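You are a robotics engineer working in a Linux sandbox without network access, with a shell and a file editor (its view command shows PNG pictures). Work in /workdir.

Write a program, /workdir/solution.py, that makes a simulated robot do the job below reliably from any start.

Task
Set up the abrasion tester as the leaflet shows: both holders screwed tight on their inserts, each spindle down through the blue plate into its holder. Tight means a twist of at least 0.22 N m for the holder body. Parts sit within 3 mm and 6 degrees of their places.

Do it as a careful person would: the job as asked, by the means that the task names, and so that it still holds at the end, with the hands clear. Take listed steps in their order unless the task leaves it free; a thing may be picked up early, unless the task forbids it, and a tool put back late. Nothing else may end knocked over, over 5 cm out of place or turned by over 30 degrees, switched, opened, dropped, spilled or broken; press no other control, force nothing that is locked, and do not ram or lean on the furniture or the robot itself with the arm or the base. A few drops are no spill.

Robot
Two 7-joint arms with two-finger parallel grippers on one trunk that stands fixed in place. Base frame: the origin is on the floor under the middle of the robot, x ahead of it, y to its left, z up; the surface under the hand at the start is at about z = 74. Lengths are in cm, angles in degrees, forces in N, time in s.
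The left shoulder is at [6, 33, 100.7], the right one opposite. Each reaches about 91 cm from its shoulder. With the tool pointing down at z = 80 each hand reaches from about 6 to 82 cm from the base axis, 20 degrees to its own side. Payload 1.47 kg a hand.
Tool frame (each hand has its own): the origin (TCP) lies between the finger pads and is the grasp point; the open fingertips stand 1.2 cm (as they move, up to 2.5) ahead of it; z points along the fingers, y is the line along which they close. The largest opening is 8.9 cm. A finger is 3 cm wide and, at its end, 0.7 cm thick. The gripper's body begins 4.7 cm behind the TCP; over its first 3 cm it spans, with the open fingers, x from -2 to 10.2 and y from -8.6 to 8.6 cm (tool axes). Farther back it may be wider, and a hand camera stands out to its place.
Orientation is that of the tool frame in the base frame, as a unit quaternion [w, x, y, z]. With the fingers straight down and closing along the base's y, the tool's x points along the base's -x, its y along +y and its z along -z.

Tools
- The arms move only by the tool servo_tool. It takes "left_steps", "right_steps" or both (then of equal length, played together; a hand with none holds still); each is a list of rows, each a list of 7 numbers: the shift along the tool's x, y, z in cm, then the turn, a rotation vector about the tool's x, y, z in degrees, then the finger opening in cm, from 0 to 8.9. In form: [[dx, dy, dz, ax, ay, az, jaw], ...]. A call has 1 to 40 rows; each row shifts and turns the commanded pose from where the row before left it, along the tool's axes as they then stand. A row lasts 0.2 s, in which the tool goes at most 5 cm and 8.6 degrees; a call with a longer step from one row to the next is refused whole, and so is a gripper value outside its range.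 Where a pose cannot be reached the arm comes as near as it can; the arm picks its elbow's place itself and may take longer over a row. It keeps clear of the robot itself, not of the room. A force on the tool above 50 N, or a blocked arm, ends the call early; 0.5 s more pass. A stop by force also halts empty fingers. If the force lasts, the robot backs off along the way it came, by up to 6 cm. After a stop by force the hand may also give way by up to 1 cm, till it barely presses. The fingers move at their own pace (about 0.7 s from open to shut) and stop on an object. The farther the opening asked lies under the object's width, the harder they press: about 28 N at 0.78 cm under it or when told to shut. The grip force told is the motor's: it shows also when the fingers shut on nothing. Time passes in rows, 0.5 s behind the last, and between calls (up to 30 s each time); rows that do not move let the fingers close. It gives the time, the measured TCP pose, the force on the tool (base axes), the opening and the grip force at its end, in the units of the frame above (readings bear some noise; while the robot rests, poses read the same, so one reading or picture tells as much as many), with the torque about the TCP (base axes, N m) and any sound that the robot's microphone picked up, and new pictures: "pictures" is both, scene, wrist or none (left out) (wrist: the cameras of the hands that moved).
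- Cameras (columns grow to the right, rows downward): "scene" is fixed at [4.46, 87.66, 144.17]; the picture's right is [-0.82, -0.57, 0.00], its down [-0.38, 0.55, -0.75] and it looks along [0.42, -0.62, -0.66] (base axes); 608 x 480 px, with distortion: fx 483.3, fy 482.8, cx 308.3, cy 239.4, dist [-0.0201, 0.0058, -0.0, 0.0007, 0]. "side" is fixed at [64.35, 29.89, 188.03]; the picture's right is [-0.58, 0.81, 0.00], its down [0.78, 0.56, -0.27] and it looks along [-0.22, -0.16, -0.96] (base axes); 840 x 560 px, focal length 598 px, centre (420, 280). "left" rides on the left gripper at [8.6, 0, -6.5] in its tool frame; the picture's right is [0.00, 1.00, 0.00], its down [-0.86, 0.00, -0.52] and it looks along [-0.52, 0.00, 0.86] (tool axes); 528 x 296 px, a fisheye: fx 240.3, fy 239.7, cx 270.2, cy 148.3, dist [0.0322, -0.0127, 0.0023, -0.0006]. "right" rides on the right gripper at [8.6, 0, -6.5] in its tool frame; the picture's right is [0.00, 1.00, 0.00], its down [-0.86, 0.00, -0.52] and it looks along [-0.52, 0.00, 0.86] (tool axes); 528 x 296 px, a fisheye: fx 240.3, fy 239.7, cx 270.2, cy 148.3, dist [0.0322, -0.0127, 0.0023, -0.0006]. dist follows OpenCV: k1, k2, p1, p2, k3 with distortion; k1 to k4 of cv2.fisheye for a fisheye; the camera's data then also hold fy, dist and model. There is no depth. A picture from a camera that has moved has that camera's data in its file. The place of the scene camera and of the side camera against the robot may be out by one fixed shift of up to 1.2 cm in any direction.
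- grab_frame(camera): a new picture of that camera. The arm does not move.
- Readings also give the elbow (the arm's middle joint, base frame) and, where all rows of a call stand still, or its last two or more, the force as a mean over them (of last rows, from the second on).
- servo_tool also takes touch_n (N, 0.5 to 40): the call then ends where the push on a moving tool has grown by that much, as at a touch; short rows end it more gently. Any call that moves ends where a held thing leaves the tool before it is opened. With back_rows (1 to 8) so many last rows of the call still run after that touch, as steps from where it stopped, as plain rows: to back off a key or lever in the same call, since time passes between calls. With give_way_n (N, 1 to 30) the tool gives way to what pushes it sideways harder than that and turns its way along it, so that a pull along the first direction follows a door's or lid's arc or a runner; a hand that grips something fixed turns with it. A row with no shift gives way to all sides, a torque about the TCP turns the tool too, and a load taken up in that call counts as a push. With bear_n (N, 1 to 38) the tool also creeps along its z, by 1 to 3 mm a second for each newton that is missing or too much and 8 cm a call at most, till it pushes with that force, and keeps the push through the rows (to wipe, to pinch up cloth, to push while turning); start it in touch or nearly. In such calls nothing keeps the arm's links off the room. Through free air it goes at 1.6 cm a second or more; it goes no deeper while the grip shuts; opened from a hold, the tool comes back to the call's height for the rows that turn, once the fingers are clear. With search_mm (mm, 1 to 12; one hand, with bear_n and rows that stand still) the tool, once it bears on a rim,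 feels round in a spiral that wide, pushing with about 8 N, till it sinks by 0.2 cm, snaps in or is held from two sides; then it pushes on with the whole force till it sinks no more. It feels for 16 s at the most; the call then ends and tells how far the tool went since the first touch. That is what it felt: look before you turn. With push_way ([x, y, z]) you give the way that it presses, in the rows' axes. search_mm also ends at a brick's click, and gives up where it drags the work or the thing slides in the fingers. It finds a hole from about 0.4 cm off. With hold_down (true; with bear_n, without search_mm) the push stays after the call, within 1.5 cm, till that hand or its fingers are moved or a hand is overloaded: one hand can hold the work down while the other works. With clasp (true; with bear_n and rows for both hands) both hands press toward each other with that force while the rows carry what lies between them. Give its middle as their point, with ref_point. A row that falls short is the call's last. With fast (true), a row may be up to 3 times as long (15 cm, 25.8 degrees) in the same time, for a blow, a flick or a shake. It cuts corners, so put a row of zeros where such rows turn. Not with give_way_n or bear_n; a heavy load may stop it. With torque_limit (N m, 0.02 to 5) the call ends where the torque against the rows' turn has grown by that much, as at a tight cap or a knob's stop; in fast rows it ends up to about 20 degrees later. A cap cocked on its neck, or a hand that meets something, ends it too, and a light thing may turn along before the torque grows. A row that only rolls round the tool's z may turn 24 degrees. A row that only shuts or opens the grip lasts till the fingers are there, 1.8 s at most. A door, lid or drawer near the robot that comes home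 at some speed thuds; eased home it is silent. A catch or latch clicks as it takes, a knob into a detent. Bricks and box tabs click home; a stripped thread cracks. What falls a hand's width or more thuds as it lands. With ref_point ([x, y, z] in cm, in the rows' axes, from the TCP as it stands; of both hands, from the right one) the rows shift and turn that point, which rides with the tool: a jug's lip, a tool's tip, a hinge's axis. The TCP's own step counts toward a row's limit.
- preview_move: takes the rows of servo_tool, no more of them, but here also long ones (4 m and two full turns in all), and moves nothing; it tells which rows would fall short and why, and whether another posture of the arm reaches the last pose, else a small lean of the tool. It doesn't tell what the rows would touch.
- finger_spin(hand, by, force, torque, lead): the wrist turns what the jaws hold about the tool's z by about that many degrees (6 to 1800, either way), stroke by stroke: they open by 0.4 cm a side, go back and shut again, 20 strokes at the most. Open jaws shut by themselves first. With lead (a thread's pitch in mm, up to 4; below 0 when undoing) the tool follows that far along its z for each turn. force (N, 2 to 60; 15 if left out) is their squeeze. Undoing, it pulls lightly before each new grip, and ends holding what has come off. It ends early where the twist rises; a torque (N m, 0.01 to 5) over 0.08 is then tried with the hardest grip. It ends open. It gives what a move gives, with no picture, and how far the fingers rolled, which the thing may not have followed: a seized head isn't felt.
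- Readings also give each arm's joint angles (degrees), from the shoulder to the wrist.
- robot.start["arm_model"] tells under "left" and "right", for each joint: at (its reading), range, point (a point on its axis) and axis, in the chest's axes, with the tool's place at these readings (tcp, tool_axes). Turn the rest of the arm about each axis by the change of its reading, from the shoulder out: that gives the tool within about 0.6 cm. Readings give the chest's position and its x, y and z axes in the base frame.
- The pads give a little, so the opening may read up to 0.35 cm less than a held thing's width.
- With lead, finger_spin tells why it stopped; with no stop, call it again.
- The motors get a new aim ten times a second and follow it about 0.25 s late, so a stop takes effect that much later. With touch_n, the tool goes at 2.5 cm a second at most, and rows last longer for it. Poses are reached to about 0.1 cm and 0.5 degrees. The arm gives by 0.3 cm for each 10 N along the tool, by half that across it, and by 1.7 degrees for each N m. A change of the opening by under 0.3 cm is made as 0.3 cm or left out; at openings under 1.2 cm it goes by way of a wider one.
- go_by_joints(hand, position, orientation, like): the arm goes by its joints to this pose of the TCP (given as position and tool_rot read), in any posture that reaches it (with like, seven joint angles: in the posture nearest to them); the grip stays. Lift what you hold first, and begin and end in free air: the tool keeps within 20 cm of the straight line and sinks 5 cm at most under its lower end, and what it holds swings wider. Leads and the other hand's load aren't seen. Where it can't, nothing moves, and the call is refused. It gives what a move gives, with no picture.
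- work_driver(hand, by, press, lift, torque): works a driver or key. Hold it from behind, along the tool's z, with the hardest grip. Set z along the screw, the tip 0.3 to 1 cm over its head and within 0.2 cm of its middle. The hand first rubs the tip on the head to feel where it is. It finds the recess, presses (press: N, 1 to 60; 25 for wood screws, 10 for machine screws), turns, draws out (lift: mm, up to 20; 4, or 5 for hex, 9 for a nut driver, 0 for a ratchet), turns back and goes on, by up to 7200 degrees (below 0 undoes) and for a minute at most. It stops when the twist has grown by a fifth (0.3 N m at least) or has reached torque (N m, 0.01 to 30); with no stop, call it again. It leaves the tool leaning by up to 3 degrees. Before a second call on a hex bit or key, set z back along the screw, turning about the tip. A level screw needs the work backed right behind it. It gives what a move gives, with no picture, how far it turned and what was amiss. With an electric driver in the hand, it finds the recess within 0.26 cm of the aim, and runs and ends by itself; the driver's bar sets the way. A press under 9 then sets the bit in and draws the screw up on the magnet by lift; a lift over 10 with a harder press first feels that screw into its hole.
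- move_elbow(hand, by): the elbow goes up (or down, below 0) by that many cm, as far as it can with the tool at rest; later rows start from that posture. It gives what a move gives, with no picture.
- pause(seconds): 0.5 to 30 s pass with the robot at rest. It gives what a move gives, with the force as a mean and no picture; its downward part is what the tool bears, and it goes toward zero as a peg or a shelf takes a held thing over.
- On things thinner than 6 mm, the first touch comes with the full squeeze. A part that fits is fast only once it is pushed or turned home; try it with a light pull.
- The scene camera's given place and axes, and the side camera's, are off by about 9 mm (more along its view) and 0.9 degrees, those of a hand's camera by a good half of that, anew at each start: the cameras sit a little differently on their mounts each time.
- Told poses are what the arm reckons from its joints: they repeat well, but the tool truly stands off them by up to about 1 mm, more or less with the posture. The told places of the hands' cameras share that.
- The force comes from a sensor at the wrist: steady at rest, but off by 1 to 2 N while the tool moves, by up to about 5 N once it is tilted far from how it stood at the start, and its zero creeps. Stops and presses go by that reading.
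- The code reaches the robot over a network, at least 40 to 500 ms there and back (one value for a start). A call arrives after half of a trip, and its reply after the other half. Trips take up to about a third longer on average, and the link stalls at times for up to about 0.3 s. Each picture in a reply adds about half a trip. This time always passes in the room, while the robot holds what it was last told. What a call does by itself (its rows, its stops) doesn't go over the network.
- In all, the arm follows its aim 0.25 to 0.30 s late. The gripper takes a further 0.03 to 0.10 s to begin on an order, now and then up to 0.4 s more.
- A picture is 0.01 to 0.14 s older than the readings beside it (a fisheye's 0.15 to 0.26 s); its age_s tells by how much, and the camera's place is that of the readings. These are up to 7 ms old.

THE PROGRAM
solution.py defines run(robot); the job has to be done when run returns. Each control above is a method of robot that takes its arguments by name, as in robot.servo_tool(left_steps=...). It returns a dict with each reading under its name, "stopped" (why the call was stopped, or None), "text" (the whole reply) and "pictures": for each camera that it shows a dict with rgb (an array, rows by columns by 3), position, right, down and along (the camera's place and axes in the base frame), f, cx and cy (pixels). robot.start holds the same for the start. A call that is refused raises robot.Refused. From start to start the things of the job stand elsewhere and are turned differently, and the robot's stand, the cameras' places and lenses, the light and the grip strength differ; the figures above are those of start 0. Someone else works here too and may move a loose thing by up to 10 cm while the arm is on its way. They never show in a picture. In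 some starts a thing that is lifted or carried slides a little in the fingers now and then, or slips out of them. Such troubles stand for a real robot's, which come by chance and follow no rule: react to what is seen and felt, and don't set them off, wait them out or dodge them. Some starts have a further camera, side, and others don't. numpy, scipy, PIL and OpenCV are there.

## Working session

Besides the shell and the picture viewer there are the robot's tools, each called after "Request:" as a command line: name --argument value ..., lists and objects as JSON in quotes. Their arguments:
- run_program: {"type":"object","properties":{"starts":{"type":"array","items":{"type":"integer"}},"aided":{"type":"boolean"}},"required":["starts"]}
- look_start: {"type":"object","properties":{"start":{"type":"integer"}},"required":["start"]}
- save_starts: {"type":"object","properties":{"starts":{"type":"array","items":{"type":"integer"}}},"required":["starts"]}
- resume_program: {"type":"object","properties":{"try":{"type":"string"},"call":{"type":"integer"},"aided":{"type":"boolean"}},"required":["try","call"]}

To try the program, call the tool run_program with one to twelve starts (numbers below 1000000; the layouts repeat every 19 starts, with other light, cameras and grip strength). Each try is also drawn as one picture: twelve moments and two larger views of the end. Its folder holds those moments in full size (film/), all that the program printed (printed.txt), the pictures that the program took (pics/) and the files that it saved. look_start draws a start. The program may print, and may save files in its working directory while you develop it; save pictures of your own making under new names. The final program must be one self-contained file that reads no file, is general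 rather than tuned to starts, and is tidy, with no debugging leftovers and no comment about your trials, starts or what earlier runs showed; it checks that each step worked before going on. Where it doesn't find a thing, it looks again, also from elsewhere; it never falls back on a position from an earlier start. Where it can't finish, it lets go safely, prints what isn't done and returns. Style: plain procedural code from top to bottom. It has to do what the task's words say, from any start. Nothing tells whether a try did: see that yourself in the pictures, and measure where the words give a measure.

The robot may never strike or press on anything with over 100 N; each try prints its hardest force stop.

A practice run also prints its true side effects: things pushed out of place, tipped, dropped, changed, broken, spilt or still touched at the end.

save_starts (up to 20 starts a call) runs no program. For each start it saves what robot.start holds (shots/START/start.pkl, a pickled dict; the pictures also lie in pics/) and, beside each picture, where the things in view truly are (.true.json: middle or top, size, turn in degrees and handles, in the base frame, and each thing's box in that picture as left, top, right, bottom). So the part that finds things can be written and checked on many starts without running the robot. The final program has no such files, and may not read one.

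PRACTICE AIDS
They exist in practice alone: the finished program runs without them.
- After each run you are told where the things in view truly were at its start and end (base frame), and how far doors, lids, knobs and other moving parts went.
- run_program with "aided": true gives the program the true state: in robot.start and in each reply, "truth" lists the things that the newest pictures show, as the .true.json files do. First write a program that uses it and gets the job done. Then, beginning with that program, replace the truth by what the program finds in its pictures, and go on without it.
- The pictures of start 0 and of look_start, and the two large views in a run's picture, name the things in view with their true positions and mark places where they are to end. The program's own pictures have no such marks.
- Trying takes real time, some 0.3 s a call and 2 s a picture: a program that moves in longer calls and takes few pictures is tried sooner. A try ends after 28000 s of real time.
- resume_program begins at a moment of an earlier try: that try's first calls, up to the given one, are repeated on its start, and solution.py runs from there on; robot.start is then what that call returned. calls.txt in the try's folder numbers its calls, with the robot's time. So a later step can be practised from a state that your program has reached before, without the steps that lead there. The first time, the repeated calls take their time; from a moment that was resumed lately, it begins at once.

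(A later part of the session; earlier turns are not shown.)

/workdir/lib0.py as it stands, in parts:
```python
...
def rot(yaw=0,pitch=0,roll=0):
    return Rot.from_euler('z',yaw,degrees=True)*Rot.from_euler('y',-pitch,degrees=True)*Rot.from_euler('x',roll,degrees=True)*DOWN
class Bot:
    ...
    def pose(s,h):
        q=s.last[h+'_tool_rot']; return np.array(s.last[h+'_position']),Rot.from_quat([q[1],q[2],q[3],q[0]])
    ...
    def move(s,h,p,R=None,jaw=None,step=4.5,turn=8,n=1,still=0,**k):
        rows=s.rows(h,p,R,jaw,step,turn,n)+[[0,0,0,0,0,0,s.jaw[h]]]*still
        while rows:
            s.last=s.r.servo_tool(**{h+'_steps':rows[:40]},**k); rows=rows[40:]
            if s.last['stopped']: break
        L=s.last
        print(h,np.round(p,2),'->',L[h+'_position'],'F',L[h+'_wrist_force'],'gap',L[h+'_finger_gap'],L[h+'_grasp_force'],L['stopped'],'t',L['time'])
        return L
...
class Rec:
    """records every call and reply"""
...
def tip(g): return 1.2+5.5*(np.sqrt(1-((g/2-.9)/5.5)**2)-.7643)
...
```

Request:
resume_program --try "runs/007_start8" --call 78 --aided true

```text
start 8: the program ran to its end; ended at 160 s after 16 calls; force stops 0; side effects: abr cup1 is still touched; abr insert1 is still touched; picture: runs/008_start8/film.png
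truly, at the start (base frame, cm): abrasion tester base middle [43.0, 12.0, 79.4], turned -90.0 degrees; guide plate middle [62.2, 48.9, 75.6], turned 179.0 degrees; steel ball middle [62.0, 8.2, 74.9], turned 44.0 degrees; steel ball middle [27.6, -17.0, 74.9], turned -174.0 degrees; steel ball middle [46.7, -20.9, 74.9], turned -89.0 degrees; clamp ring middle [35.1, 41.0, 74.7], turned 85.0 degrees; specimen cup middle [28.3, 22.7, 74.7], turned 94.0 degrees; pressing insert middle [28.6, 3.4, 74.9], turned -34.0 degrees; spindle middle [58.5, -23.2, 79.4], turned -90.0 degrees; loading weight middle [37.2, -9.9, 75.3], turned -66.0 degrees; clamp ring middle [37.3, 60.0, 74.7], turned 152.0 degrees; specimen cup middle [58.7, 0.2, 74.7], turned 129.0 degrees; pressing insert middle [40.4, -21.8, 74.9], turned 93.0 degrees; spindle middle [58.5, -27.8, 79.4], turned -90.0 degrees; loading weight middle [33.6, -17.9, 75.3], turned 170.0 degrees; holder body middle [48.1, -29.6, 75.6], turned -24.0 degrees
truly, at the end (base frame, cm): abrasion tester base middle [43.0, 12.0, 79.4], turned -90.0 degrees; guide plate middle [62.2, 48.9, 75.6], turned 179.0 degrees; steel ball middle [62.0, 8.2, 74.9], turned 44.0 degrees; steel ball middle [27.6, -17.0, 74.9], turned -174.0 degrees; steel ball middle [46.7, -20.9, 74.9], turned -89.0 degrees; clamp ring middle [41.0, 4.2, 78.1], turned 85.0 degrees; specimen cup middle [28.3, 22.7, 74.7], turned 94.0 degrees; pressing insert middle [28.6, 3.4, 74.9], turned -34.0 degrees; spindle middle [58.5, -23.2, 79.4], turned -90.0 degrees; loading weight middle [37.2, -9.9, 75.3], turned -66.0 degrees; clamp ring middle [41.0, 19.9, 78.1], turned 152.0 degrees; specimen cup middle [42.1, 4.7, 79.5], turned -131.0 degrees;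 pressing insert middle [42.1, 4.7, 80.0], turned 138.0 degrees; spindle middle [58.5, -27.8, 79.4], turned -90.0 degrees; loading weight middle [33.6, -17.9, 75.3], turned 170.0 degrees; holder body middle [48.7, -26.1, 75.6], turned -17.0 degrees
[(' cup', [41.5, 4.6, 79.5], 92.0, 0, [78.8, 80.2]), ('sert', [41.5, 4.6, 80.0], 55.0, 0, [79.1, 81.0])]
     [41.42, 4.58, 82.09] [0.9, 0.1, 4.9] [-0.06, 0.07, 0.01] 1.2 None 137.3
[(' cup', [41.4, 4.7, 79.5], 55.0, 0, [78.8, 80.2]), ('sert', [41.4, 4.6, 80.1], 15.0, 0, [79.1, 81.0])]
     [41.4, 4.62, 82.11] [0.5, 0.7, 6.1] [-0.13, 0.04, 0.0] 1.2 None 140.1
[(' cup', [41.6, 4.7, 79.5], 18.0, 0, [78.8, 80.2]), ('sert', [41.5, 4.7, 80.0], -25.0, 0, [79.1, 81.0])]
     [41.51, 4.62, 82.08] [0.7, -0.4, 10.3] [-0.13, 0.04, 0.02] 1.24 None 142.9
[(' cup', [41.6, 4.7, 79.5], -19.0, 0, [78.8, 80.2]), ('sert', [41.5, 4.7, 80.0], -64.0, 0, [79.1, 81.0])]
     [41.54, 4.6, 82.08] [-0.3, -1.0, 10.8] [-0.17, 0.06, 0.03] 1.24 None 145.8
[(' cup', [41.8, 4.8, 79.5], -56.0, 0, [78.8, 80.2]), ('sert', [41.8, 4.8, 80.0], -104.0, 0, [79.1, 81.0])]
     [41.79, 4.71, 82.06] [0.9, -0.5, 19.5] [-0.11, 0.06, 0.04] 1.24 None 148.6
[(' cup', [41.8, 4.8, 79.5], -82.0, 0, [78.8, 80.2]), ('sert', [41.8, 4.8, 80.0], -143.0, 1, [79.1, 81.0])]
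     [41.78, 4.71, 82.06] [2.1, -0.2, 19.1] [-0.12, 0.13, 0.04] 1.24 None 151.8
[(' cup', [41.8, 4.7, 79.5], -106.0, 0, [78.8, 80.2]), ('sert', [41.9, 4.7, 80.0], 177.0, 1, [79.1, 81.0])]
     [41.79, 4.6, 82.07] [1.1, -1.8, 19.7] [-0.17, 0.05, 0.09] 1.24 None 155.5
[(' cup', [42.1, 4.7, 79.5], -131.0, 0, [78.8, 80.2]), ('sert', [42.1, 4.7, 80.0], 138.0, 1, [79.0, 81.0])]
     [41.99, 4.66, 82.07] [0.5, -1.6, 29.4] [-0.16, 0.12, 0.12] 1.24 None 159.2
time: 159.2
left_position: [32.99, 21.9, 88.01]
left_tool_rot: [0.002, 0.0, 0.953, -0.304]
left_wrist_force: [0.1, 0.0, 0.1]
left_torque: [0.02, 0.0, -0.02]
left_finger_gap: 1.99
left_grasp_force: 0.1
left_joint angles: [58.8, -59.4, -68.8, 165.4, -25.9, 45.3, -157.4]
left_elbow: [-2.39, 56.3, 117.2]
right_position: [41.99, 4.66, 82.07]
right_tool_rot: [0.009, -0.088, 0.996, 0.007]
right_wrist_force: [0.5, -1.6, 29.4]
right_torque: [-0.16, 0.12, 0.12]
right_finger_gap: 1.24
right_grasp_force: 3.5
right_joint angles: [110.6, 57.4, -78.3, 112.2, 63.0, 67.7, 176.8]
right_elbow: [1.9, -7.6, 115.59]
right joints allow a turn about the tool's z of: [0.0, -360.0]
chest position: [-0.03, 0.01, 100.72]
chest axes: [[1.0, 0.0, 0.0004], [0.0, 1.0, 0.0001], [-0.0004, -0.0001, 1.0]]
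```

```bash
cd /workdir; tail -22 runs/007_start8/calls.txt | tr '\n' ';'; echo; head -5 runs/007_start8/calls.txt;  sed -n '28,36p' runs/007_start8/calls.txt; wc -l runs/006_start8/calls.txt; tail -1 runs/006_start8/calls.txt
```

```text
57 103.8 s servo_tool;58 106.3 s servo_tool;59 106.5 s grab_frame;60 108.9 s servo_tool;61 109.2 s grab_frame;62 112.6 s servo_tool;63 113.0 s grab_frame;64 115.0 s servo_tool;65 116.4 s servo_tool;66 116.7 s grab_frame;67 117.1 s grab_frame;68 119.7 s servo_tool;69 121.5 s servo_tool;70 123.6 s servo_tool;71 125.7 s servo_tool;72 128.9 s servo_tool;73 131.8 s servo_tool;74 132.0 s grab_frame;75 134.4 s servo_tool;76 134.8 s grab_frame;77 137.6 s servo_tool;78 138.0 s grab_frame;
1 3.1 s servo_tool
2 3.4 s grab_frame
3 6.7 s servo_tool
4 8.6 s servo_tool
5 10.4 s servo_tool
28 50.9 s grab_frame
29 52.9 s servo_tool
30 54.5 s servo_tool
31 54.9 s grab_frame
32 56.8 s servo_tool
33 59.4 s servo_tool
34 61.8 s servo_tool
35 63.2 s servo_tool
36 65.8 s servo_tool
32 runs/006_start8/calls.txt
32 56.8 s servo_tool
```

```bash
cd /workdir; cat > exp1.py <<'E'
from lib0 import *
def th(b,n,cam='right'): return [t['centre'] for t in b.r.grab_frame(camera=cam)['truth'] if n in t['name']]
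def show(b,h,*n):
    T=b.r.grab_frame(camera='right')['truth']; L=b.last
    print([(t['name'][-4:],t['centre'],t['yaw'],t['tilt']) for t in T if any(a in t['name'] for a in n) and t['centre'][2]>78])
    print('    ',L[h+'_position'],L[h+'_wrist_force'],L[h+'_torque'],L[h+'_finger_gap'],L['stopped'],L['time'])
def stack(b,E,h='right',yaw=-10):
    for name,w,zt,zp in (('cup',4.8,74.25,78.8+.25),('insert',1.2,74.9,79.9),('body',2.2,75.9,81.5)):
        c=min([t for t in th(b,name,'side') if t[2]<76],key=lambda t:t[1])
        b.move(h,[c[0],c[1],92],rot(yaw),jaw=w+2.5)
        for _ in range(2):
            c=min(th(b,name),key=lambda t:np.hypot(t[0]-c[0],t[1]-c[1]))
            b.move(h,[c[0],c[1],82],rot(yaw),still=2)
        b.move(h,[c[0],c[1],zt+tip(w)],rot(yaw),step=1,still=2)
        b.move(h,b.pose(h)[0],rot(yaw),jaw=max(0,w-1),still=5)
        b.move(h,[c[0],c[1],92],rot(yaw),step=2,still=4)
        b.move(h,[*E,92],rot(yaw),still=2)
        b.move(h,[*E,zp+tip(w)+1],rot(yaw),step=2,still=3)
        b.move(h,[*E,zp+tip(w)-1],rot(yaw),step=.2,touch_n=3)
        if name=='body': break
        b.move(h,b.pose(h)[0],rot(yaw),jaw=w+1,still=4)
        b.move(h,[*E,92],rot(yaw))
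E
cat > solution.py <<'E'
import sys,os
sys.path.insert(0,'/workdir')
from exp1 import *
def run(robot):
    b=Bot(Rec(robot)); h='right'
    b.move('right',[35,-15,95],rot(-30))
    stack(b,[40.95,4.22])
    show(b,h,'cup','body','insert')
    for F in (5,5,10,10,20,20,30):
        b.last=b.r.servo_tool(right_steps=[[0,0,0,0,0,0,1]]*3+[[0,0,0,0,0,8,1]]*5,bear_n=F,torque_limit=.35)
        show(b,h,'cup','body','insert')
E
```

```text
(no output)
```

Request:
resume_program --try "runs/006_start8" --call 32 --aided true

```text
start 8: the program ran to its end; ended at 151 s after 56 calls; force stops 0; side effects: abr body0 is still touched; picture: runs/009_start8/film.png
truly, at the start (base frame, cm): abrasion tester base middle [43.0, 12.0, 79.4], turned -90.0 degrees; guide plate middle [62.2, 48.9, 75.6], turned 179.0 degrees; steel ball middle [62.0, 8.2, 74.9], turned 44.0 degrees; steel ball middle [27.6, -17.0, 74.9], turned -174.0 degrees; steel ball middle [46.7, -20.9, 74.9], turned -89.0 degrees; clamp ring middle [35.1, 41.0, 74.7], turned 85.0 degrees; specimen cup middle [28.3, 22.7, 74.7], turned 94.0 degrees; pressing insert middle [28.6, 3.4, 74.9], turned -34.0 degrees; spindle middle [58.5, -23.2, 79.4], turned -90.0 degrees; loading weight middle [37.2, -9.9, 75.3], turned -66.0 degrees; clamp ring middle [37.3, 60.0, 74.7], turned 152.0 degrees; specimen cup middle [58.7, 0.2, 74.7], turned 129.0 degrees; pressing insert middle [40.4, -21.8, 74.9], turned 93.0 degrees; spindle middle [58.5, -27.8, 79.4], turned -90.0 degrees; loading weight middle [33.6, -17.9, 75.3], turned 170.0 degrees; holder body middle [48.1, -29.6, 75.6], turned -24.0 degrees
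truly, at the end (base frame, cm): abrasion tester base middle [43.0, 12.0, 79.4], turned -90.0 degrees; guide plate middle [62.2, 48.9, 75.6], turned 179.0 degrees; steel ball middle [62.0, 8.2, 74.9], turned 44.0 degrees; steel ball middle [27.6, -17.0, 74.9], turned -174.0 degrees; steel ball middle [46.7, -20.9, 74.9], turned -89.0 degrees; clamp ring middle [41.0, 4.2, 78.1], turned 85.0 degrees; specimen cup middle [28.3, 22.7, 74.7], turned 94.0 degrees; pressing insert middle [28.6, 3.4, 74.9], turned -34.0 degrees; spindle middle [58.5, -23.2, 79.4], turned -90.0 degrees; loading weight middle [37.2, -9.9, 75.3], turned -66.0 degrees; clamp ring middle [41.0, 19.9, 78.1], turned 152.0 degrees; specimen cup middle [41.3, 4.6, 79.5], turned 122.0 degrees; pressing insert middle [41.2, 4.5, 80.0], turned 85.0 degrees; spindle middle [58.5, -27.8, 79.4], turned -90.0 degrees; loading weight middle [33.6, -17.9, 75.3], turned 170.0 degrees; holder body middle [41.3, 4.6, 81.5], turned 48.0 degrees
 4.72 0.0 None t 116.4
right [ 48.1  -29.6   78.39] -> [48.11, -29.67, 78.42] F [-0.1, 0.3, -0.1] gap 4.72 0.0 None t 118.4
right [ 48.11 -29.67  78.42] -> [48.11, -29.68, 78.45] F [-0.2, -0.2, 0.6] gap 2.11 18.9 None t 120.4
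right [ 48.1 -29.6  92. ] -> [48.18, -29.66, 91.97] F [0.0, 0.5, -1.4] gap 2.11 19.4 None t 123.4
right [40.95  4.22 92.  ] -> [40.78, 4.22, 91.92] F [-0.1, 0.2, -1.6] gap 2.04 22.1 None t 126.2
right [40.95  4.22 84.99] -> [41.06, 4.15, 85.02] F [-0.1, 0.2, -1.2] gap 2.04 21.5 None t 128.4
right [40.95  4.22 82.99] -> [41.03, 4.3, 84.4] F [-0.4, 0.3, 0.2] gap 2.04 22.0 stopped in row 5 (right hand): the force on the tool changed by as much as was asked; the commanded pose now lies on the row's line, as far along as the tool got t 130.2
[(' cup', [41.0, 4.4, 79.5], 129.0, 0), ('sert', [41.0, 4.3, 80.1], 93.0, 0), ('body', [41.0, 4.4, 81.5], -32.0, 0)]
     [41.03, 4.3, 84.4] [-0.4, 0.3, 0.2] [-0.05, -0.08, 0.01] 2.04 stopped in row 5 (right hand): the force on the tool changed by as much as was asked; the commanded pose now lies on the row's line, as far along as the tool got 130.2
[(' cup', [41.0, 4.4, 79.5], 129.0, 0), ('sert', [41.0, 4.3, 80.0], 92.0, 0), ('body', [41.0, 4.4, 81.5], -72.0, 0)]
     [41.01, 4.31, 84.39] [-0.7, -1.0, 4.3] [-0.08, 0.1, 0.03] 2.04 None 133.6
[(' cup', [41.0, 4.3, 79.5], 126.0, 0), ('sert', [41.0, 4.3, 80.0], 90.0, 0), ('body', [41.0, 4.4, 81.5], -112.0, 0)]
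     [40.96, 4.28, 84.36] [-0.8, -1.0, 4.7] [-0.03, 0.03, 0.02] 2.04 None 136.4
[(' cup', [41.1, 4.4, 79.5], 123.0, 0), ('sert', [41.1, 4.4, 80.0], 87.0, 0), ('body', [41.1, 4.4, 81.5], -152.0, 0)]
     [41.07, 4.35, 84.38] [-1.5, -0.4, 9.3] [-0.11, 0.08, 0.03] 2.04 None 139.3
[(' cup', [41.1, 4.4, 79.5], 123.0, 0), ('sert', [41.1, 4.4, 80.0], 86.0, 0), ('body', [41.1, 4.4, 81.5], 168.0, 0)]
     [41.06, 4.37, 84.37] [-1.8, 0.2, 9.3] [-0.16, 0.04, 0.02] 2.04 None 142.0
[(' cup', [41.2, 4.5, 79.5], 123.0, 0), ('sert', [41.1, 4.4, 80.0], 86.0, 0), ('body', [41.2, 4.5, 81.5], 128.0, 0)]
     [41.1, 4.42, 84.34] [-3.6, -2.3, 19.1] [-0.14, 0.17, 0.03] 2.04 None 144.9
[(' cup', [41.2, 4.5, 79.5], 122.0, 0), ('sert', [41.2, 4.5, 80.0], 86.0, 0), ('body', [41.2, 4.5, 81.5], 88.0, 0)]
     [41.15, 4.46, 84.34] [-1.5, -1.3, 16.9] [-0.05, 0.12, 0.03] 2.04 None 147.7
[(' cup', [41.2, 4.6, 79.5], 122.0, 0), ('sert', [41.2, 4.5, 80.0], 85.0, 0), ('body', [41.2, 4.6, 81.5], 48.0, 0)]
     [41.22, 4.53, 84.32] [-4.3, -3.6, 27.5] [-0.11, 0.14, 0.04] 2.04 None 150.5
```

```bash
cd /workdir; cat > solution.py <<'E'
import sys,os
sys.path.insert(0,'/workdir')
from exp1 import *
def run(robot):
    b=Bot(Rec(robot)); h='right'
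    b.move('right',[35,-15,95],rot(-30))
    stack(b,[40.95,4.22])
    show(b,h,'cup','body','insert')
    for k in range(5):
        for F in (12,12,12):
            b.last=b.r.servo_tool(right_steps=[[0,0,0,0,0,0,1]]*3+[[0,0,0,0,0,8,1]]*10,bear_n=F,torque_limit=.35)
            show(b,h,'cup','body','insert')
        b.last=b.r.servo_tool(right_steps=[[0,0,0,0,0,0,3]]*3+[[0,0,0,0,0,-24,3]]*10+[[0,0,0,0,0,0,3]]*2+[[0,0,0,0,0,0,1]]*3)
        print('regrip');show(b,h,'cup','body','insert')
E
```

```text
(no output)
```

Request:
resume_program --try "runs/006_start8" --call 32 --aided true

```text
start 8: the program ran to its end; ended at 215 s after 82 calls; force stops 0; side effects: abr body0 is still touched; picture: runs/010_start8/film.png
truly, at the start (base frame, cm): abrasion tester base middle [43.0, 12.0, 79.4], turned -90.0 degrees; guide plate middle [62.2, 48.9, 75.6], turned 179.0 degrees; steel ball middle [62.0, 8.2, 74.9], turned 44.0 degrees; steel ball middle [27.6, -17.0, 74.9], turned -174.0 degrees; steel ball middle [46.7, -20.9, 74.9], turned -89.0 degrees; clamp ring middle [35.1, 41.0, 74.7], turned 85.0 degrees; specimen cup middle [28.3, 22.7, 74.7], turned 94.0 degrees; pressing insert middle [28.6, 3.4, 74.9], turned -34.0 degrees; spindle middle [58.5, -23.2, 79.4], turned -90.0 degrees; loading weight middle [37.2, -9.9, 75.3], turned -66.0 degrees; clamp ring middle [37.3, 60.0, 74.7], turned 152.0 degrees; specimen cup middle [58.7, 0.2, 74.7], turned 129.0 degrees; pressing insert middle [40.4, -21.8, 74.9], turned 93.0 degrees; spindle middle [58.5, -27.8, 79.4], turned -90.0 degrees; loading weight middle [33.6, -17.9, 75.3], turned 170.0 degrees; holder body middle [48.1, -29.6, 75.6], turned -24.0 degrees
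truly, at the end (base frame, cm): abrasion tester base middle [43.0, 12.0, 79.4], turned -90.0 degrees; guide plate middle [62.2, 48.9, 75.6], turned 179.0 degrees; steel ball middle [62.0, 8.2, 74.9], turned 44.0 degrees; steel ball middle [27.6, -17.0, 74.9], turned -174.0 degrees; steel ball middle [46.7, -20.9, 74.9], turned -89.0 degrees; clamp ring middle [41.0, 4.2, 78.1], turned 85.0 degrees; specimen cup middle [28.3, 22.7, 74.7], turned 94.0 degrees; pressing insert middle [28.6, 3.4, 74.9], turned -34.0 degrees; spindle middle [58.5, -23.2, 79.4], turned -90.0 degrees; loading weight middle [37.2, -9.9, 75.3], turned -66.0 degrees; clamp ring middle [41.0, 19.9, 78.1], turned 152.0 degrees; specimen cup middle [41.2, 4.5, 79.5], turned 125.0 degrees; pressing insert middle [41.2, 4.6, 80.0], turned 87.0 degrees; spindle middle [58.5, -27.8, 79.4], turned -90.0 degrees; loading weight middle [33.6, -17.9, 75.3], turned 170.0 degrees; holder body middle [41.2, 4.5, 81.5], turned -54.0 degrees
dy', [41.2, 4.5, 81.5], -46.0, 0)]
     [41.21, 4.4, 84.29] [-0.2, -0.4, 10.0] [-0.17, -0.02, -0.01] 2.16 None 163.5
[(' cup', [41.2, 4.5, 79.5], 127.0, 0), ('sert', [41.3, 4.5, 80.0], 89.0, 0), ('body', [41.2, 4.5, 81.5], -125.0, 0)]
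     [41.22, 4.42, 84.27] [-0.4, -1.3, 12.6] [-0.16, -0.03, 0.02] 2.16 None 167.2
[(' cup', [41.2, 4.5, 79.5], 127.0, 0), ('sert', [41.3, 4.5, 80.0], 89.0, 0), ('body', [41.2, 4.5, 81.5], 156.0, 0)]
     [41.22, 4.44, 84.25] [-1.0, -1.2, 13.3] [-0.2, 0.01, 0.02] 2.16 None 171.0
[(' cup', [41.2, 4.5, 79.5], 126.0, 0), ('sert', [41.3, 4.5, 80.0], 89.0, 0), ('body', [41.2, 4.5, 81.5], 76.0, 0)]
     [41.21, 4.45, 84.24] [0.2, 1.2, 13.0] [-0.07, 0.04, 0.03] 2.16 None 174.8
regrip
[(' cup', [41.1, 4.4, 79.5], 127.0, 0), ('sert', [41.2, 4.4, 80.0], 89.0, 0), ('body', [41.1, 4.4, 81.5], -48.0, 0)]
     [41.19, 4.32, 84.27] [0.0, -1.0, 11.9] [-0.19, 0.03, -0.01] 2.16 None 180.6
[(' cup', [41.2, 4.5, 79.5], 126.0, 0), ('sert', [41.2, 4.5, 80.0], 89.0, 0), ('body', [41.2, 4.5, 81.5], -127.0, 0)]
     [41.14, 4.3, 84.25] [-1.5, -1.7, 11.3] [-0.22, 0.08, 0.03] 2.21 None 184.4
[(' cup', [41.2, 4.5, 79.5], 125.0, 0), ('sert', [41.3, 4.5, 80.1], 87.0, 0), ('body', [41.2, 4.5, 81.5], 153.0, 0)]
     [41.08, 4.4, 84.24] [-0.3, 1.2, 10.2] [-0.27, 0.05, 0.01] 2.16 None 188.2
[(' cup', [41.2, 4.5, 79.5], 124.0, 0), ('sert', [41.3, 4.5, 80.0], 87.0, 0), ('body', [41.2, 4.5, 81.5], 74.0, 0)]
     [41.17, 4.49, 84.23] [-0.5, 1.2, 11.5] [-0.09, 0.06, 0.03] 2.16 None 192.0
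regrip
[(' cup', [41.1, 4.4, 79.5], 126.0, 0), ('sert', [41.2, 4.5, 80.0], 88.0, 0), ('body', [41.1, 4.4, 81.5], -50.0, 0)]
     [41.2, 4.35, 84.28] [0.3, -1.1, 11.4] [-0.2, 0.0, -0.01] 2.21 None 197.8
[(' cup', [41.1, 4.5, 79.5], 126.0, 0), ('sert', [41.2, 4.5, 80.0], 87.0, 0), ('body', [41.1, 4.5, 81.5], -129.0, 0)]
     [41.1, 4.29, 84.26] [-1.6, -1.7, 11.1] [-0.21, 0.06, 0.02] 2.21 None 201.6
[(' cup', [41.2, 4.5, 79.5], 124.0, 0), ('sert', [41.3, 4.6, 80.0], 86.0, 0), ('body', [41.2, 4.5, 81.5], 151.0, 0)]
     [41.04, 4.42, 84.23] [-2.6, -0.6, 12.6] [-0.28, 0.07, 0.01] 2.21 None 205.3
[(' cup', [41.3, 4.5, 79.5], 123.0, 0), ('sert', [41.3, 4.5, 80.1], 84.0, 0), ('body', [41.3, 4.5, 81.5], 72.0, 0)]
     [41.16, 4.53, 84.22] [0.4, 2.6, 11.6] [-0.14, 0.05, 0.03] 2.21 None 209.2
regrip
[(' cup', [41.2, 4.5, 79.5], 125.0, 0), ('sert', [41.2, 4.6, 80.0], 87.0, 0), ('body', [41.2, 4.5, 81.5], -54.0, 0)]
     [41.29, 4.39, 84.29] [0.7, 0.1, 11.8] [-0.24, 0.03, 0.01] 2.21 None 214.8
```

```bash
cd /workdir; tail -42 runs/010_start8/printed.txt | cut -c1-170 | head -22
```

```text
     [41.11, 4.35, 84.41] [-1.5, 0.1, 10.4] [-0.18, -0.01, 0.02] 2.04 None 136.5
[(' cup', [41.2, 4.4, 79.5], 126.0, 0), ('sert', [41.2, 4.3, 80.0], 88.0, 0), ('body', [41.2, 4.4, 81.5], 88.0, 0)]
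     [41.13, 4.37, 84.4] [-0.2, 1.5, 10.8] [0.05, 0.03, 0.03] 2.04 None 140.3
regrip
[(' cup', [41.2, 4.4, 79.5], 127.0, 0), ('sert', [41.3, 4.3, 80.0], 89.0, 0), ('body', [41.2, 4.4, 81.5], -42.0, 0)]
     [41.16, 4.31, 84.31] [-0.4, -0.8, 10.2] [-0.13, 0.01, -0.01] 2.16 None 146.3
[(' cup', [41.2, 4.4, 79.5], 127.0, 0), ('sert', [41.3, 4.3, 80.0], 89.0, 0), ('body', [41.2, 4.4, 81.5], -121.0, 0)]
     [41.17, 4.35, 84.29] [-0.7, -1.2, 12.8] [-0.05, 0.03, 0.02] 2.11 None 150.1
[(' cup', [41.2, 4.4, 79.5], 127.0, 0), ('sert', [41.3, 4.4, 80.0], 89.0, 0), ('body', [41.2, 4.4, 81.5], 160.0, 0)]
     [41.2, 4.35, 84.27] [0.0, -0.7, 11.5] [-0.16, -0.06, 0.04] 2.11 None 153.9
[(' cup', [41.2, 4.4, 79.5], 126.0, 0), ('sert', [41.3, 4.4, 80.0], 88.0, 0), ('body', [41.2, 4.4, 81.5], 81.0, 0)]
     [41.18, 4.35, 84.26] [0.0, 0.3, 11.9] [-0.1, -0.03, 0.02] 2.11 None 157.7
regrip
[(' cup', [41.2, 4.5, 79.5], 128.0, 0), ('sert', [41.3, 4.5, 80.0], 90.0, 0), ('body', [41.2, 4.5, 81.5], -46.0, 0)]
     [41.21, 4.4, 84.29] [-0.2, -0.4, 10.0] [-0.17, -0.02, -0.01] 2.16 None 163.5
[(' cup', [41.2, 4.5, 79.5], 127.0, 0), ('sert', [41.3, 4.5, 80.0], 89.0, 0), ('body', [41.2, 4.5, 81.5], -125.0, 0)]
     [41.22, 4.42, 84.27] [-0.4, -1.3, 12.6] [-0.16, -0.03, 0.02] 2.16 None 167.2
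[(' cup', [41.2, 4.5, 79.5], 127.0, 0), ('sert', [41.3, 4.5, 80.0], 89.0, 0), ('body', [41.2, 4.5, 81.5], 156.0, 0)]
     [41.22, 4.44, 84.25] [-1.0, -1.2, 13.3] [-0.2, 0.01, 0.02] 2.16 None 171.0
[(' cup', [41.2, 4.5, 79.5], 126.0, 0), ('sert', [41.3, 4.5, 80.0], 89.0, 0), ('body', [41.2, 4.5, 81.5], 76.0, 0)]
     [41.21, 4.45, 84.24] [0.2, 1.2, 13.0] [-0.07, 0.04, 0.03] 2.16 None 174.8
regrip
```

```bash
cd /workdir; cat > solution.py <<'E'
import sys,os
sys.path.insert(0,'/workdir')
from exp1 import *
def run(robot):
    b=Bot(Rec(robot)); h='right'
    b.move('right',[35,-15,95],rot(-30))
    stack(b,[40.95,4.22])
    show(b,h,'cup','body','insert')
    for k in range(7):
        for F in (12,12):
            b.last=b.r.servo_tool(right_steps=[[0,0,0,0,0,0,1]]*3+[[0,0,0,0,0,8,1]]*15,bear_n=F,torque_limit=.35)
            show(b,h,'cup','body','insert')
        b.last=b.r.servo_tool(right_steps=[[0,0,-.3,0,0,0,3]]*2+[[0,0,0,0,0,0,3]]*2)
        p=b.pose(h)[0]
        b.move(h,p,rot(-130),turn=8)
        b.move(h,[41,4.3,p[2]-.1],rot(-10),turn=8)
        b.move(h,[41,4.3,p[2]-.1],rot(-10),jaw=1,still=4)
        print('regrip');show(b,h,'cup','body','insert')
E
```

```text
(no output)
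```

Request:
resume_program --try "runs/006_start8" --call 32 --aided true

```text
start 8: the program ran to its end; ended at 279 s after 105 calls; force stops 0; side effects: abr body0 is still touched; picture: runs/011_start8/film.png
truly, at the start (base frame, cm): abrasion tester base middle [43.0, 12.0, 79.4], turned -90.0 degrees; guide plate middle [62.2, 48.9, 75.6], turned 179.0 degrees; steel ball middle [62.0, 8.2, 74.9], turned 44.0 degrees; steel ball middle [27.6, -17.0, 74.9], turned -174.0 degrees; steel ball middle [46.7, -20.9, 74.9], turned -89.0 degrees; clamp ring middle [35.1, 41.0, 74.7], turned 85.0 degrees; specimen cup middle [28.3, 22.7, 74.7], turned 94.0 degrees; pressing insert middle [28.6, 3.4, 74.9], turned -34.0 degrees; spindle middle [58.5, -23.2, 79.4], turned -90.0 degrees; loading weight middle [37.2, -9.9, 75.3], turned -66.0 degrees; clamp ring middle [37.3, 60.0, 74.7], turned 152.0 degrees; specimen cup middle [58.7, 0.2, 74.7], turned 129.0 degrees; pressing insert middle [40.4, -21.8, 74.9], turned 93.0 degrees; spindle middle [58.5, -27.8, 79.4], turned -90.0 degrees; loading weight middle [33.6, -17.9, 75.3], turned 170.0 degrees; holder body middle [48.1, -29.6, 75.6], turned -24.0 degrees
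truly, at the end (base frame, cm): abrasion tester base middle [43.0, 12.0, 79.4], turned -90.0 degrees; guide plate middle [62.2, 48.9, 75.6], turned 179.0 degrees; steel ball middle [62.0, 8.2, 74.9], turned 44.0 degrees; steel ball middle [27.6, -17.0, 74.9], turned -174.0 degrees; steel ball middle [46.7, -20.9, 74.9], turned -89.0 degrees; clamp ring middle [41.0, 4.2, 78.1], turned 85.0 degrees; specimen cup middle [28.3, 22.7, 74.7], turned 94.0 degrees; pressing insert middle [28.6, 3.4, 74.9], turned -34.0 degrees; spindle middle [58.5, -23.2, 79.4], turned -90.0 degrees; loading weight middle [37.2, -9.9, 75.3], turned -66.0 degrees; clamp ring middle [41.0, 19.9, 78.1], turned 152.0 degrees; specimen cup middle [41.1, 4.4, 79.5], turned -1.0 degrees; pressing insert middle [41.1, 4.5, 80.0], turned -36.0 degrees; spindle middle [58.5, -27.8, 79.4], turned -90.0 degrees; loading weight middle [33.6, -17.9, 75.3], turned 170.0 degrees; holder body middle [41.1, 4.4, 81.5], turned -33.0 degrees
 2.04 None 219.5
[(' cup', [41.2, 4.4, 79.5], -126.0, 0), ('sert', [41.2, 4.4, 80.0], -161.0, 0), ('body', [41.2, 4.4, 81.4], 87.0, 0)]
     [41.16, 4.31, 84.3] [-1.1, -1.2, 12.0] [-0.21, 0.08, 0.03] 2.04 None 224.2
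right [40.99  4.16 84.16] -> [40.96, 4.25, 84.34] F [-0.7, 1.6, 2.8] gap 2.04 21.8 None t 230.2
right [41.    4.3  84.06] -> [41.01, 4.27, 84.33] F [-1.9, -2.1, 8.8] gap 2.04 22.4 None t 234.2
right [41.    4.3  84.06] -> [41.07, 4.35, 84.34] F [-2.1, -2.3, 13.1] gap 2.04 21.7 None t 236.0
regrip
[(' cup', [41.2, 4.4, 79.5], -53.0, 0), ('sert', [41.3, 4.4, 80.0], -89.0, 0), ('body', [41.2, 4.4, 81.5], -33.0, 0)]
     [41.07, 4.35, 84.34] [-2.1, -2.3, 13.1] [-0.21, 0.05, 0.0] 2.04 None 236.0
[(' cup', [41.2, 4.4, 79.5], -54.0, 0), ('sert', [41.3, 4.4, 80.0], -89.0, 0), ('body', [41.2, 4.4, 81.5], -153.0, 0)]
     [41.25, 4.45, 84.32] [0.6, -0.4, 12.2] [-0.16, 0.0, 0.03] 2.04 None 240.8
[(' cup', [41.2, 4.5, 79.5], -54.0, 0), ('sert', [41.3, 4.5, 80.0], -90.0, 0), ('body', [41.2, 4.5, 81.4], 87.0, 0)]
     [41.19, 4.29, 84.29] [0.3, -2.5, 12.5] [-0.22, 0.11, 0.03] 2.04 None 245.8
right [41.03  4.2  84.16] -> [40.96, 4.24, 84.3] F [-0.7, 0.3, 2.7] gap 2.04 21.3 None t 251.8
right [41.    4.3  84.06] -> [41.03, 4.28, 84.33] F [-2.4, -1.7, 8.9] gap 2.04 22.1 None t 255.8
right [41.    4.3  84.06] -> [41.04, 4.28, 84.33] F [-2.8, -2.3, 13.5] gap 2.04 22.3 None t 257.6
regrip
[(' cup', [41.2, 4.3, 79.5], -31.0, 0), ('sert', [41.2, 4.4, 80.0], -66.0, 0), ('body', [41.2, 4.3, 81.5], -33.0, 0)]
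     [41.04, 4.28, 84.33] [-2.8, -2.3, 13.5] [-0.32, -0.02, -0.02] 2.04 None 257.6
[(' cup', [41.2, 4.4, 79.5], -31.0, 0), ('sert', [41.3, 4.4, 80.0], -67.0, 0), ('body', [41.2, 4.4, 81.4], -153.0, 0)]
     [41.23, 4.39, 84.31] [0.2, -0.8, 12.5] [-0.16, -0.01, 0.01] 2.04 None 262.4
[(' cup', [41.2, 4.4, 79.5], -32.0, 0), ('sert', [41.3, 4.4, 80.0], -67.0, 0), ('body', [41.2, 4.4, 81.4], 88.0, 0)]
     [41.19, 4.26, 84.27] [-1.1, -2.4, 12.3] [-0.2, 0.08, 0.02] 2.04 None 267.2
right [40.93  4.27 84.13] -> [41.01, 4.33, 84.29] F [-0.4, -0.1, 2.9] gap 2.04 22.1 None t 273.2
right [41.    4.3  84.03] -> [41.01, 4.35, 84.32] F [-2.2, -0.3, 7.9] gap 2.04 22.1 None t 277.0
right [41.    4.3  84.03] -> [41.02, 4.36, 84.31] F [-2.7, -1.3, 13.0] gap 2.04 21.8 None t 278.8
regrip
[(' cup', [41.1, 4.4, 79.5], -1.0, 0), ('sert', [41.1, 4.5, 80.0], -36.0, 0), ('body', [41.1, 4.4, 81.5], -33.0, 0)]
     [41.02, 4.36, 84.31] [-2.7, -1.3, 13.0] [-0.28, 0.11, -0.02] 2.04 None 278.8
```

```bash
cd /workdir; grep -v '^right' runs/011_start8/printed.txt | paste - - | head -0;  grep -v '^r' runs/011_start8/printed.txt | paste - - | sed "s/('sert[^)]*), //" | cut -c1-230
```

```text
[(' cup', [40.9, 4.2, 79.5], 129.0, 0), ('body', [40.9, 4.2, 81.5], -26.0, 0)]	     [40.93, 4.12, 84.38] [0.0, 0.2, 0.1] [-0.04, -0.01, 0.0] 2.11 stopped in row 5 (right hand): the force on the tool changed by as much as was asked
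[(' cup', [41.1, 4.4, 79.5], 127.0, 0), ('body', [41.1, 4.4, 81.5], -146.0, 0)]	     [41.01, 4.35, 84.33] [-3.1, -1.4, 9.7] [0.01, 0.13, 0.03] 2.11 None 134.7
[(' cup', [41.2, 4.4, 79.5], 125.0, 0), ('body', [41.2, 4.4, 81.5], 93.0, 0)]	     [41.13, 4.39, 84.32] [-0.3, 1.0, 11.1] [-0.04, 0.04, 0.04] 2.11 None 139.5
[(' cup', [41.1, 4.5, 79.5], 138.0, 0), ('body', [41.2, 4.5, 81.5], -32.0, 0)]	     [41.04, 4.39, 84.42] [-2.8, -2.5, 13.6] [-0.1, 0.03, -0.01] 2.04 None 151.1
[(' cup', [41.2, 4.5, 79.5], 138.0, 0), ('body', [41.2, 4.5, 81.5], -152.0, 0)]	     [41.18, 4.46, 84.36] [-0.2, 0.3, 12.8] [-0.12, -0.03, 0.03] 2.04 None 155.9
[(' cup', [41.2, 4.5, 79.5], 137.0, 0), ('body', [41.2, 4.5, 81.5], 88.0, 0)]	     [41.18, 4.34, 84.34] [-0.4, -1.7, 12.6] [-0.1, -0.05, 0.03] 2.04 None 160.7
[(' cup', [41.2, 4.3, 79.5], -163.0, 0), ('body', [41.2, 4.3, 81.5], -39.0, 0)]	     [41.01, 4.26, 84.3] [-1.0, -2.8, 8.0] [-0.11, 0.02, 0.0] 2.11 None 172.2
[(' cup', [41.2, 4.4, 79.5], -164.0, 0), ('body', [41.2, 4.4, 81.5], -153.0, 0)]	     [41.27, 4.4, 84.34] [0.4, -1.9, 12.8] [-0.08, -0.08, 0.01] 2.04 None 177.1
[(' cup', [41.2, 4.4, 79.5], -164.0, 0), ('body', [41.2, 4.4, 81.4], 87.0, 0)]	     [41.2, 4.29, 84.32] [-0.7, -2.9, 13.4] [-0.23, 0.11, 0.03] 2.04 None 181.8
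[(' cup', [41.0, 4.4, 79.5], -145.0, 0), ('body', [41.0, 4.4, 81.5], -33.0, 0)]	     [40.99, 4.38, 84.37] [-3.0, -1.2, 9.7] [-0.16, 0.08, 0.0] 2.04 None 193.4
[(' cup', [41.1, 4.5, 79.5], -145.0, 0), ('body', [41.1, 4.5, 81.5], -153.0, 0)]	     [41.06, 4.43, 84.36] [-2.9, -1.1, 12.7] [-0.19, 0.11, 0.02] 2.04 None 198.2
[(' cup', [41.1, 4.5, 79.5], -146.0, 0), ('body', [41.1, 4.5, 81.4], 87.0, 0)]	     [41.09, 4.44, 84.33] [-1.3, 0.3, 12.3] [-0.25, 0.08, 0.04] 2.04 None 203.0
[(' cup', [41.1, 4.4, 79.5], -125.0, 0), ('body', [41.1, 4.4, 81.5], -33.0, 0)]	     [41.02, 4.34, 84.36] [-3.2, -1.6, 13.6] [-0.24, 0.08, 0.0] 2.04 None 214.7
[(' cup', [41.2, 4.4, 79.5], -125.0, 0), ('body', [41.2, 4.4, 81.5], -153.0, 0)]	     [41.17, 4.43, 84.33] [0.2, 1.0, 10.7] [-0.06, -0.12, 0.02] 2.04 None 219.5
[(' cup', [41.2, 4.4, 79.5], -126.0, 0), ('body', [41.2, 4.4, 81.4], 87.0, 0)]	     [41.16, 4.31, 84.3] [-1.1, -1.2, 12.0] [-0.21, 0.08, 0.03] 2.04 None 224.2
[(' cup', [41.2, 4.4, 79.5], -53.0, 0), ('body', [41.2, 4.4, 81.5], -33.0, 0)]	     [41.07, 4.35, 84.34] [-2.1, -2.3, 13.1] [-0.21, 0.05, 0.0] 2.04 None 236.0
[(' cup', [41.2, 4.4, 79.5], -54.0, 0), ('body', [41.2, 4.4, 81.5], -153.0, 0)]	     [41.25, 4.45, 84.32] [0.6, -0.4, 12.2] [-0.16, 0.0, 0.03] 2.04 None 240.8
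[(' cup', [41.2, 4.5, 79.5], -54.0, 0), ('body', [41.2, 4.5, 81.4], 87.0, 0)]	     [41.19, 4.29, 84.29] [0.3, -2.5, 12.5] [-0.22, 0.11, 0.03] 2.04 None 245.8
[(' cup', [41.2, 4.3, 79.5], -31.0, 0), ('body', [41.2, 4.3, 81.5], -33.0, 0)]	     [41.04, 4.28, 84.33] [-2.8, -2.3, 13.5] [-0.32, -0.02, -0.02] 2.04 None 257.6
[(' cup', [41.2, 4.4, 79.5], -31.0, 0), ('body', [41.2, 4.4, 81.4], -153.0, 0)]	     [41.23, 4.39, 84.31] [0.2, -0.8, 12.5] [-0.16, -0.01, 0.01] 2.04 None 262.4
[(' cup', [41.2, 4.4, 79.5], -32.0, 0), ('body', [41.2, 4.4, 81.4], 88.0, 0)]	     [41.19, 4.26, 84.27] [-1.1, -2.4, 12.3] [-0.2, 0.08, 0.02] 2.04 None 267.2
[(' cup', [41.1, 4.4, 79.5], -1.0, 0), ('body', [41.1, 4.4, 81.5], -33.0, 0)]	     [41.02, 4.36, 84.31] [-2.7, -1.3, 13.0] [-0.28, 0.11, -0.02] 2.04 None 278.8
```

```bash
cd /workdir; cat > solution.py <<'E'
import sys,os
sys.path.insert(0,'/workdir')
from exp1 import *
def run(robot):
    b=Bot(Rec(robot)); h='right'
    b.move('right',[35,-15,95],rot(-30))
    stack(b,[40.95,4.22])
    show(b,h,'cup','body')
    for k in range(6):
        for F in (12,12):
            b.last=b.r.servo_tool(right_steps=[[0,0,0,0,0,0,1]]*3+[[0,0,0,0,0,8,1]]*15,bear_n=F,torque_limit=.35)
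            show(b,h,'cup','body')
        b.last=b.r.servo_tool(right_steps=[[0,0,-.3,0,0,0,3]]*2+[[0,0,0,0,0,0,3]]*2)
        p=b.pose(h)[0]
        b.move(h,p,rot(-130),turn=8,jaw=3)
        b.move(h,[41,4.3,p[2]-.1],rot(-10),turn=8)
        b.move(h,[41,4.3,p[2]-.1],rot(-10),jaw=1,still=4)
        print('regrip');show(b,h,'cup','body')
    print('x'*1500)
E
```

```text
(no output)
```

Request:
resume_program --try "runs/006_start8" --call 32 --aided true

```text
start 8: the program ran to its end; ended at 259 s after 96 calls; force stops 0; side effects: abr body0 is still touched; picture: runs/012_start8/film.png
truly, at the start (base frame, cm): abrasion tester base middle [43.0, 12.0, 79.4], turned -90.0 degrees; guide plate middle [62.2, 48.9, 75.6], turned 179.0 degrees; steel ball middle [62.0, 8.2, 74.9], turned 44.0 degrees; steel ball middle [27.6, -17.0, 74.9], turned -174.0 degrees; steel ball middle [46.7, -20.9, 74.9], turned -89.0 degrees; clamp ring middle [35.1, 41.0, 74.7], turned 85.0 degrees; specimen cup middle [28.3, 22.7, 74.7], turned 94.0 degrees; pressing insert middle [28.6, 3.4, 74.9], turned -34.0 degrees; spindle middle [58.5, -23.2, 79.4], turned -90.0 degrees; loading weight middle [37.2, -9.9, 75.3], turned -66.0 degrees; clamp ring middle [37.3, 60.0, 74.7], turned 152.0 degrees; specimen cup middle [58.7, 0.2, 74.7], turned 129.0 degrees; pressing insert middle [40.4, -21.8, 74.9], turned 93.0 degrees; spindle middle [58.5, -27.8, 79.4], turned -90.0 degrees; loading weight middle [33.6, -17.9, 75.3], turned 170.0 degrees; holder body middle [48.1, -29.6, 75.6], turned -24.0 degrees
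truly, at the end (base frame, cm): abrasion tester base middle [43.0, 12.0, 79.4], turned -90.0 degrees; guide plate middle [62.2, 48.9, 75.6], turned 179.0 degrees; steel ball middle [62.0, 8.2, 74.9], turned 44.0 degrees; steel ball middle [27.6, -17.0, 74.9], turned -174.0 degrees; steel ball middle [46.7, -20.9, 74.9], turned -89.0 degrees; clamp ring middle [41.0, 4.2, 78.1], turned 85.0 degrees; specimen cup middle [28.3, 22.7, 74.7], turned 94.0 degrees; pressing insert middle [28.6, 3.4, 74.9], turned -34.0 degrees; spindle middle [58.5, -23.2, 79.4], turned -90.0 degrees; loading weight middle [37.2, -9.9, 75.3], turned -66.0 degrees; clamp ring middle [41.0, 19.9, 78.1], turned 152.0 degrees; specimen cup middle [41.3, 4.4, 79.5], turned 156.0 degrees; pressing insert middle [41.3, 4.4, 80.0], turned 114.0 degrees; spindle middle [58.5, -27.8, 79.4], turned -90.0 degrees; loading weight middle [33.6, -17.9, 75.3], turned 170.0 degrees; holder body middle [41.3, 4.4, 81.3], turned 66.0 degrees
98, 4.36, 84.06] F [-0.8, -0.1, 8.1] gap 2.11 21.5 None t 237.2
regrip
[(' cup', [41.0, 4.4, 79.5], 152.0, 0), ('body', [41.0, 4.4, 81.3], -114.0, 0)]
     [40.98, 4.36, 84.06] [-0.8, -0.1, 8.1] [-0.13, -0.03, 0.0] 2.11 None 237.2
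[(' cup', [41.0, 4.5, 79.5], 152.0, 0), ('body', [41.0, 4.5, 81.3], 126.0, 0)]
     [40.95, 4.37, 84.03] [-3.2, -1.1, 13.0] [-0.2, 0.13, 0.02] 2.11 None 242.0
[(' cup', [41.1, 4.5, 79.5], 150.0, 0), ('body', [41.1, 4.5, 81.2], 5.0, 0)]
     [41.08, 4.46, 84.0] [-1.5, 0.4, 10.9] [-0.09, -0.15, 0.02] 2.11 None 246.8
right [40.92  4.3  83.98] -> [40.94, 4.28, 84.01] F [-0.1, 0.7, 0.1] gap 2.95 0.1 None t 252.8
right [41.    4.3  83.88] -> [40.92, 4.29, 83.97] F [-1.6, -0.4, 4.6] gap 3.0 0.4 None t 256.8
right [41.    4.3  83.88] -> [41.05, 4.32, 84.01] F [-2.2, -1.0, 6.4] gap 2.11 21.4 None t 258.6
regrip
[(' cup', [41.3, 4.4, 79.5], 156.0, 0), ('body', [41.3, 4.4, 81.3], 66.0, 0)]
     [41.05, 4.32, 84.01] [-2.2, -1.0, 6.4] [-0.11, -0.01, 0.0] 2.11 None 258.6
xxxxxxxxxxxxxxxxxxxxxxxxxxxxxxxxxxxxxxxxxxxxxxxxxxxxxxxxxxxxxxxxxxxxxxxxxxxxxxxxxxxxxxxxxxxxxxxxxxxxxxxxxxxxxxxxxxxxxxxxxxxxxxxxxxxxxxxxxxxxxxxxxxxxxxxxxxxxxxxxxxxxxxxxxxxxxxxxxxxxxxxxxxxxxxxxxxxxxxxxxxxxxxxxxxxxxxxxxxxxxxxxxxxxxxxxxxxxxxxxxxxxxxxxxxxxxxxxxxxxxxxxxxxxxxxxxxxxxxxxxxxxxxxxxxxxxxxxxxxxxxxxxxxxxxxxxxxxxxxxxxxxxxxxxxxxxxxxxxxxxxxxxxxxxxxxxxxxxxxxxxxxxxxxxxxxxxxxxxxxxxxxxxxxxxxxxxxxxxxxxxxxxxxxxxxxxxxxxxxxxxxxxxxxxxxxxxxxxxxxxxxxxxxxxxxxxxxxxxxxxxxxxxxxxxxxxxxxxxxxxxxxxxxxxxxxxxxxxxxxxxxxxxxxxxxxxxxxxxxxxxxxxxxxxxxxxxxxxxxxxxxxxxxxxxxxxxxxxxxxxxxxxxxxxxxxxxxxxxxxxxxxxxxxxxxxxxxxxxxxxxxxxxxxxxxxxxxxxxxxxxxxxxxxxxxxxxxxxxxxxxxxxxxxxxxxxxxxxxxxxxxxxxxxxxxxxxxxxxxxxxxxxxxxxxxxxxxxxxxxxxxxxxxxxxxxxxxxxxxxxxxxxxxxxxxxxxxxxxxxxxxxxxxxxxxxxxxxxxxxxxxxxxxxxxxxxxxxxxxxxxxxxxxxxxxxxxxxxxxxxxxxxxxxxxxxxxxxxxxxxxxxxxxxxxxxxxxxxxxxxxxxxxxxxxxxxxxxxxxxxxxxxxxxxxxxxxxxxxxxxxxxxxxxxxxxxxxxxxxxxxxxxxxxxxxxxxxxxxxxxxxxxxxxxxxxxxxxxxxxxxxxxxxxxxxxxxxxxxxxxxxxxxxxxxxxxxxxxxxxxxxxxxxxxxxxxxxxxxxxxxxxxxxxxxxxxxxxxxxxxxxxxxxxxxxxxxxxxxxxxxxxxxxxxxxxxxxxxxxxxxxxxxxxxxxxxxxxxxxxxxxxxxxxxxxxxxxxxxxxxxxxxxxxxxxxxxxxxxxxxxxxxxxxxxxxxxxxxxxxxxxxxxxxxxxxxxxxxxxxxxxxxxxxxxxxxxxxxxxxxxxxxxxxxxxxxxxxxxxxxxxxxxxxxxxxxxxxxxxxxxxxxxxxxxxxxxxxxxxxxxxxxxxxxxxxxxxxxxxxxxxxxxxxxxxxxxxxxxxxxxxxxxxxxxxxxxxxxxxxxxxxxxxxxxxxxxxxxxxxxxxxxxxxxxxxxxxxxxxxxxxxxxxxxxxxxxxxxxxxxxxxxxxxxxxxxxxxxxxxxxxxxxxxxxxxxxxxxxxxxxxxxxxxxxxxxxxxxxxxxxxxxxxxxxxxxxxxxxxxxxxxxxxxxxxxxxxxxxxxxxxxxxxxxxxxxxxxxxxxxxxxxxxxxxxxxxxxxxxx
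```

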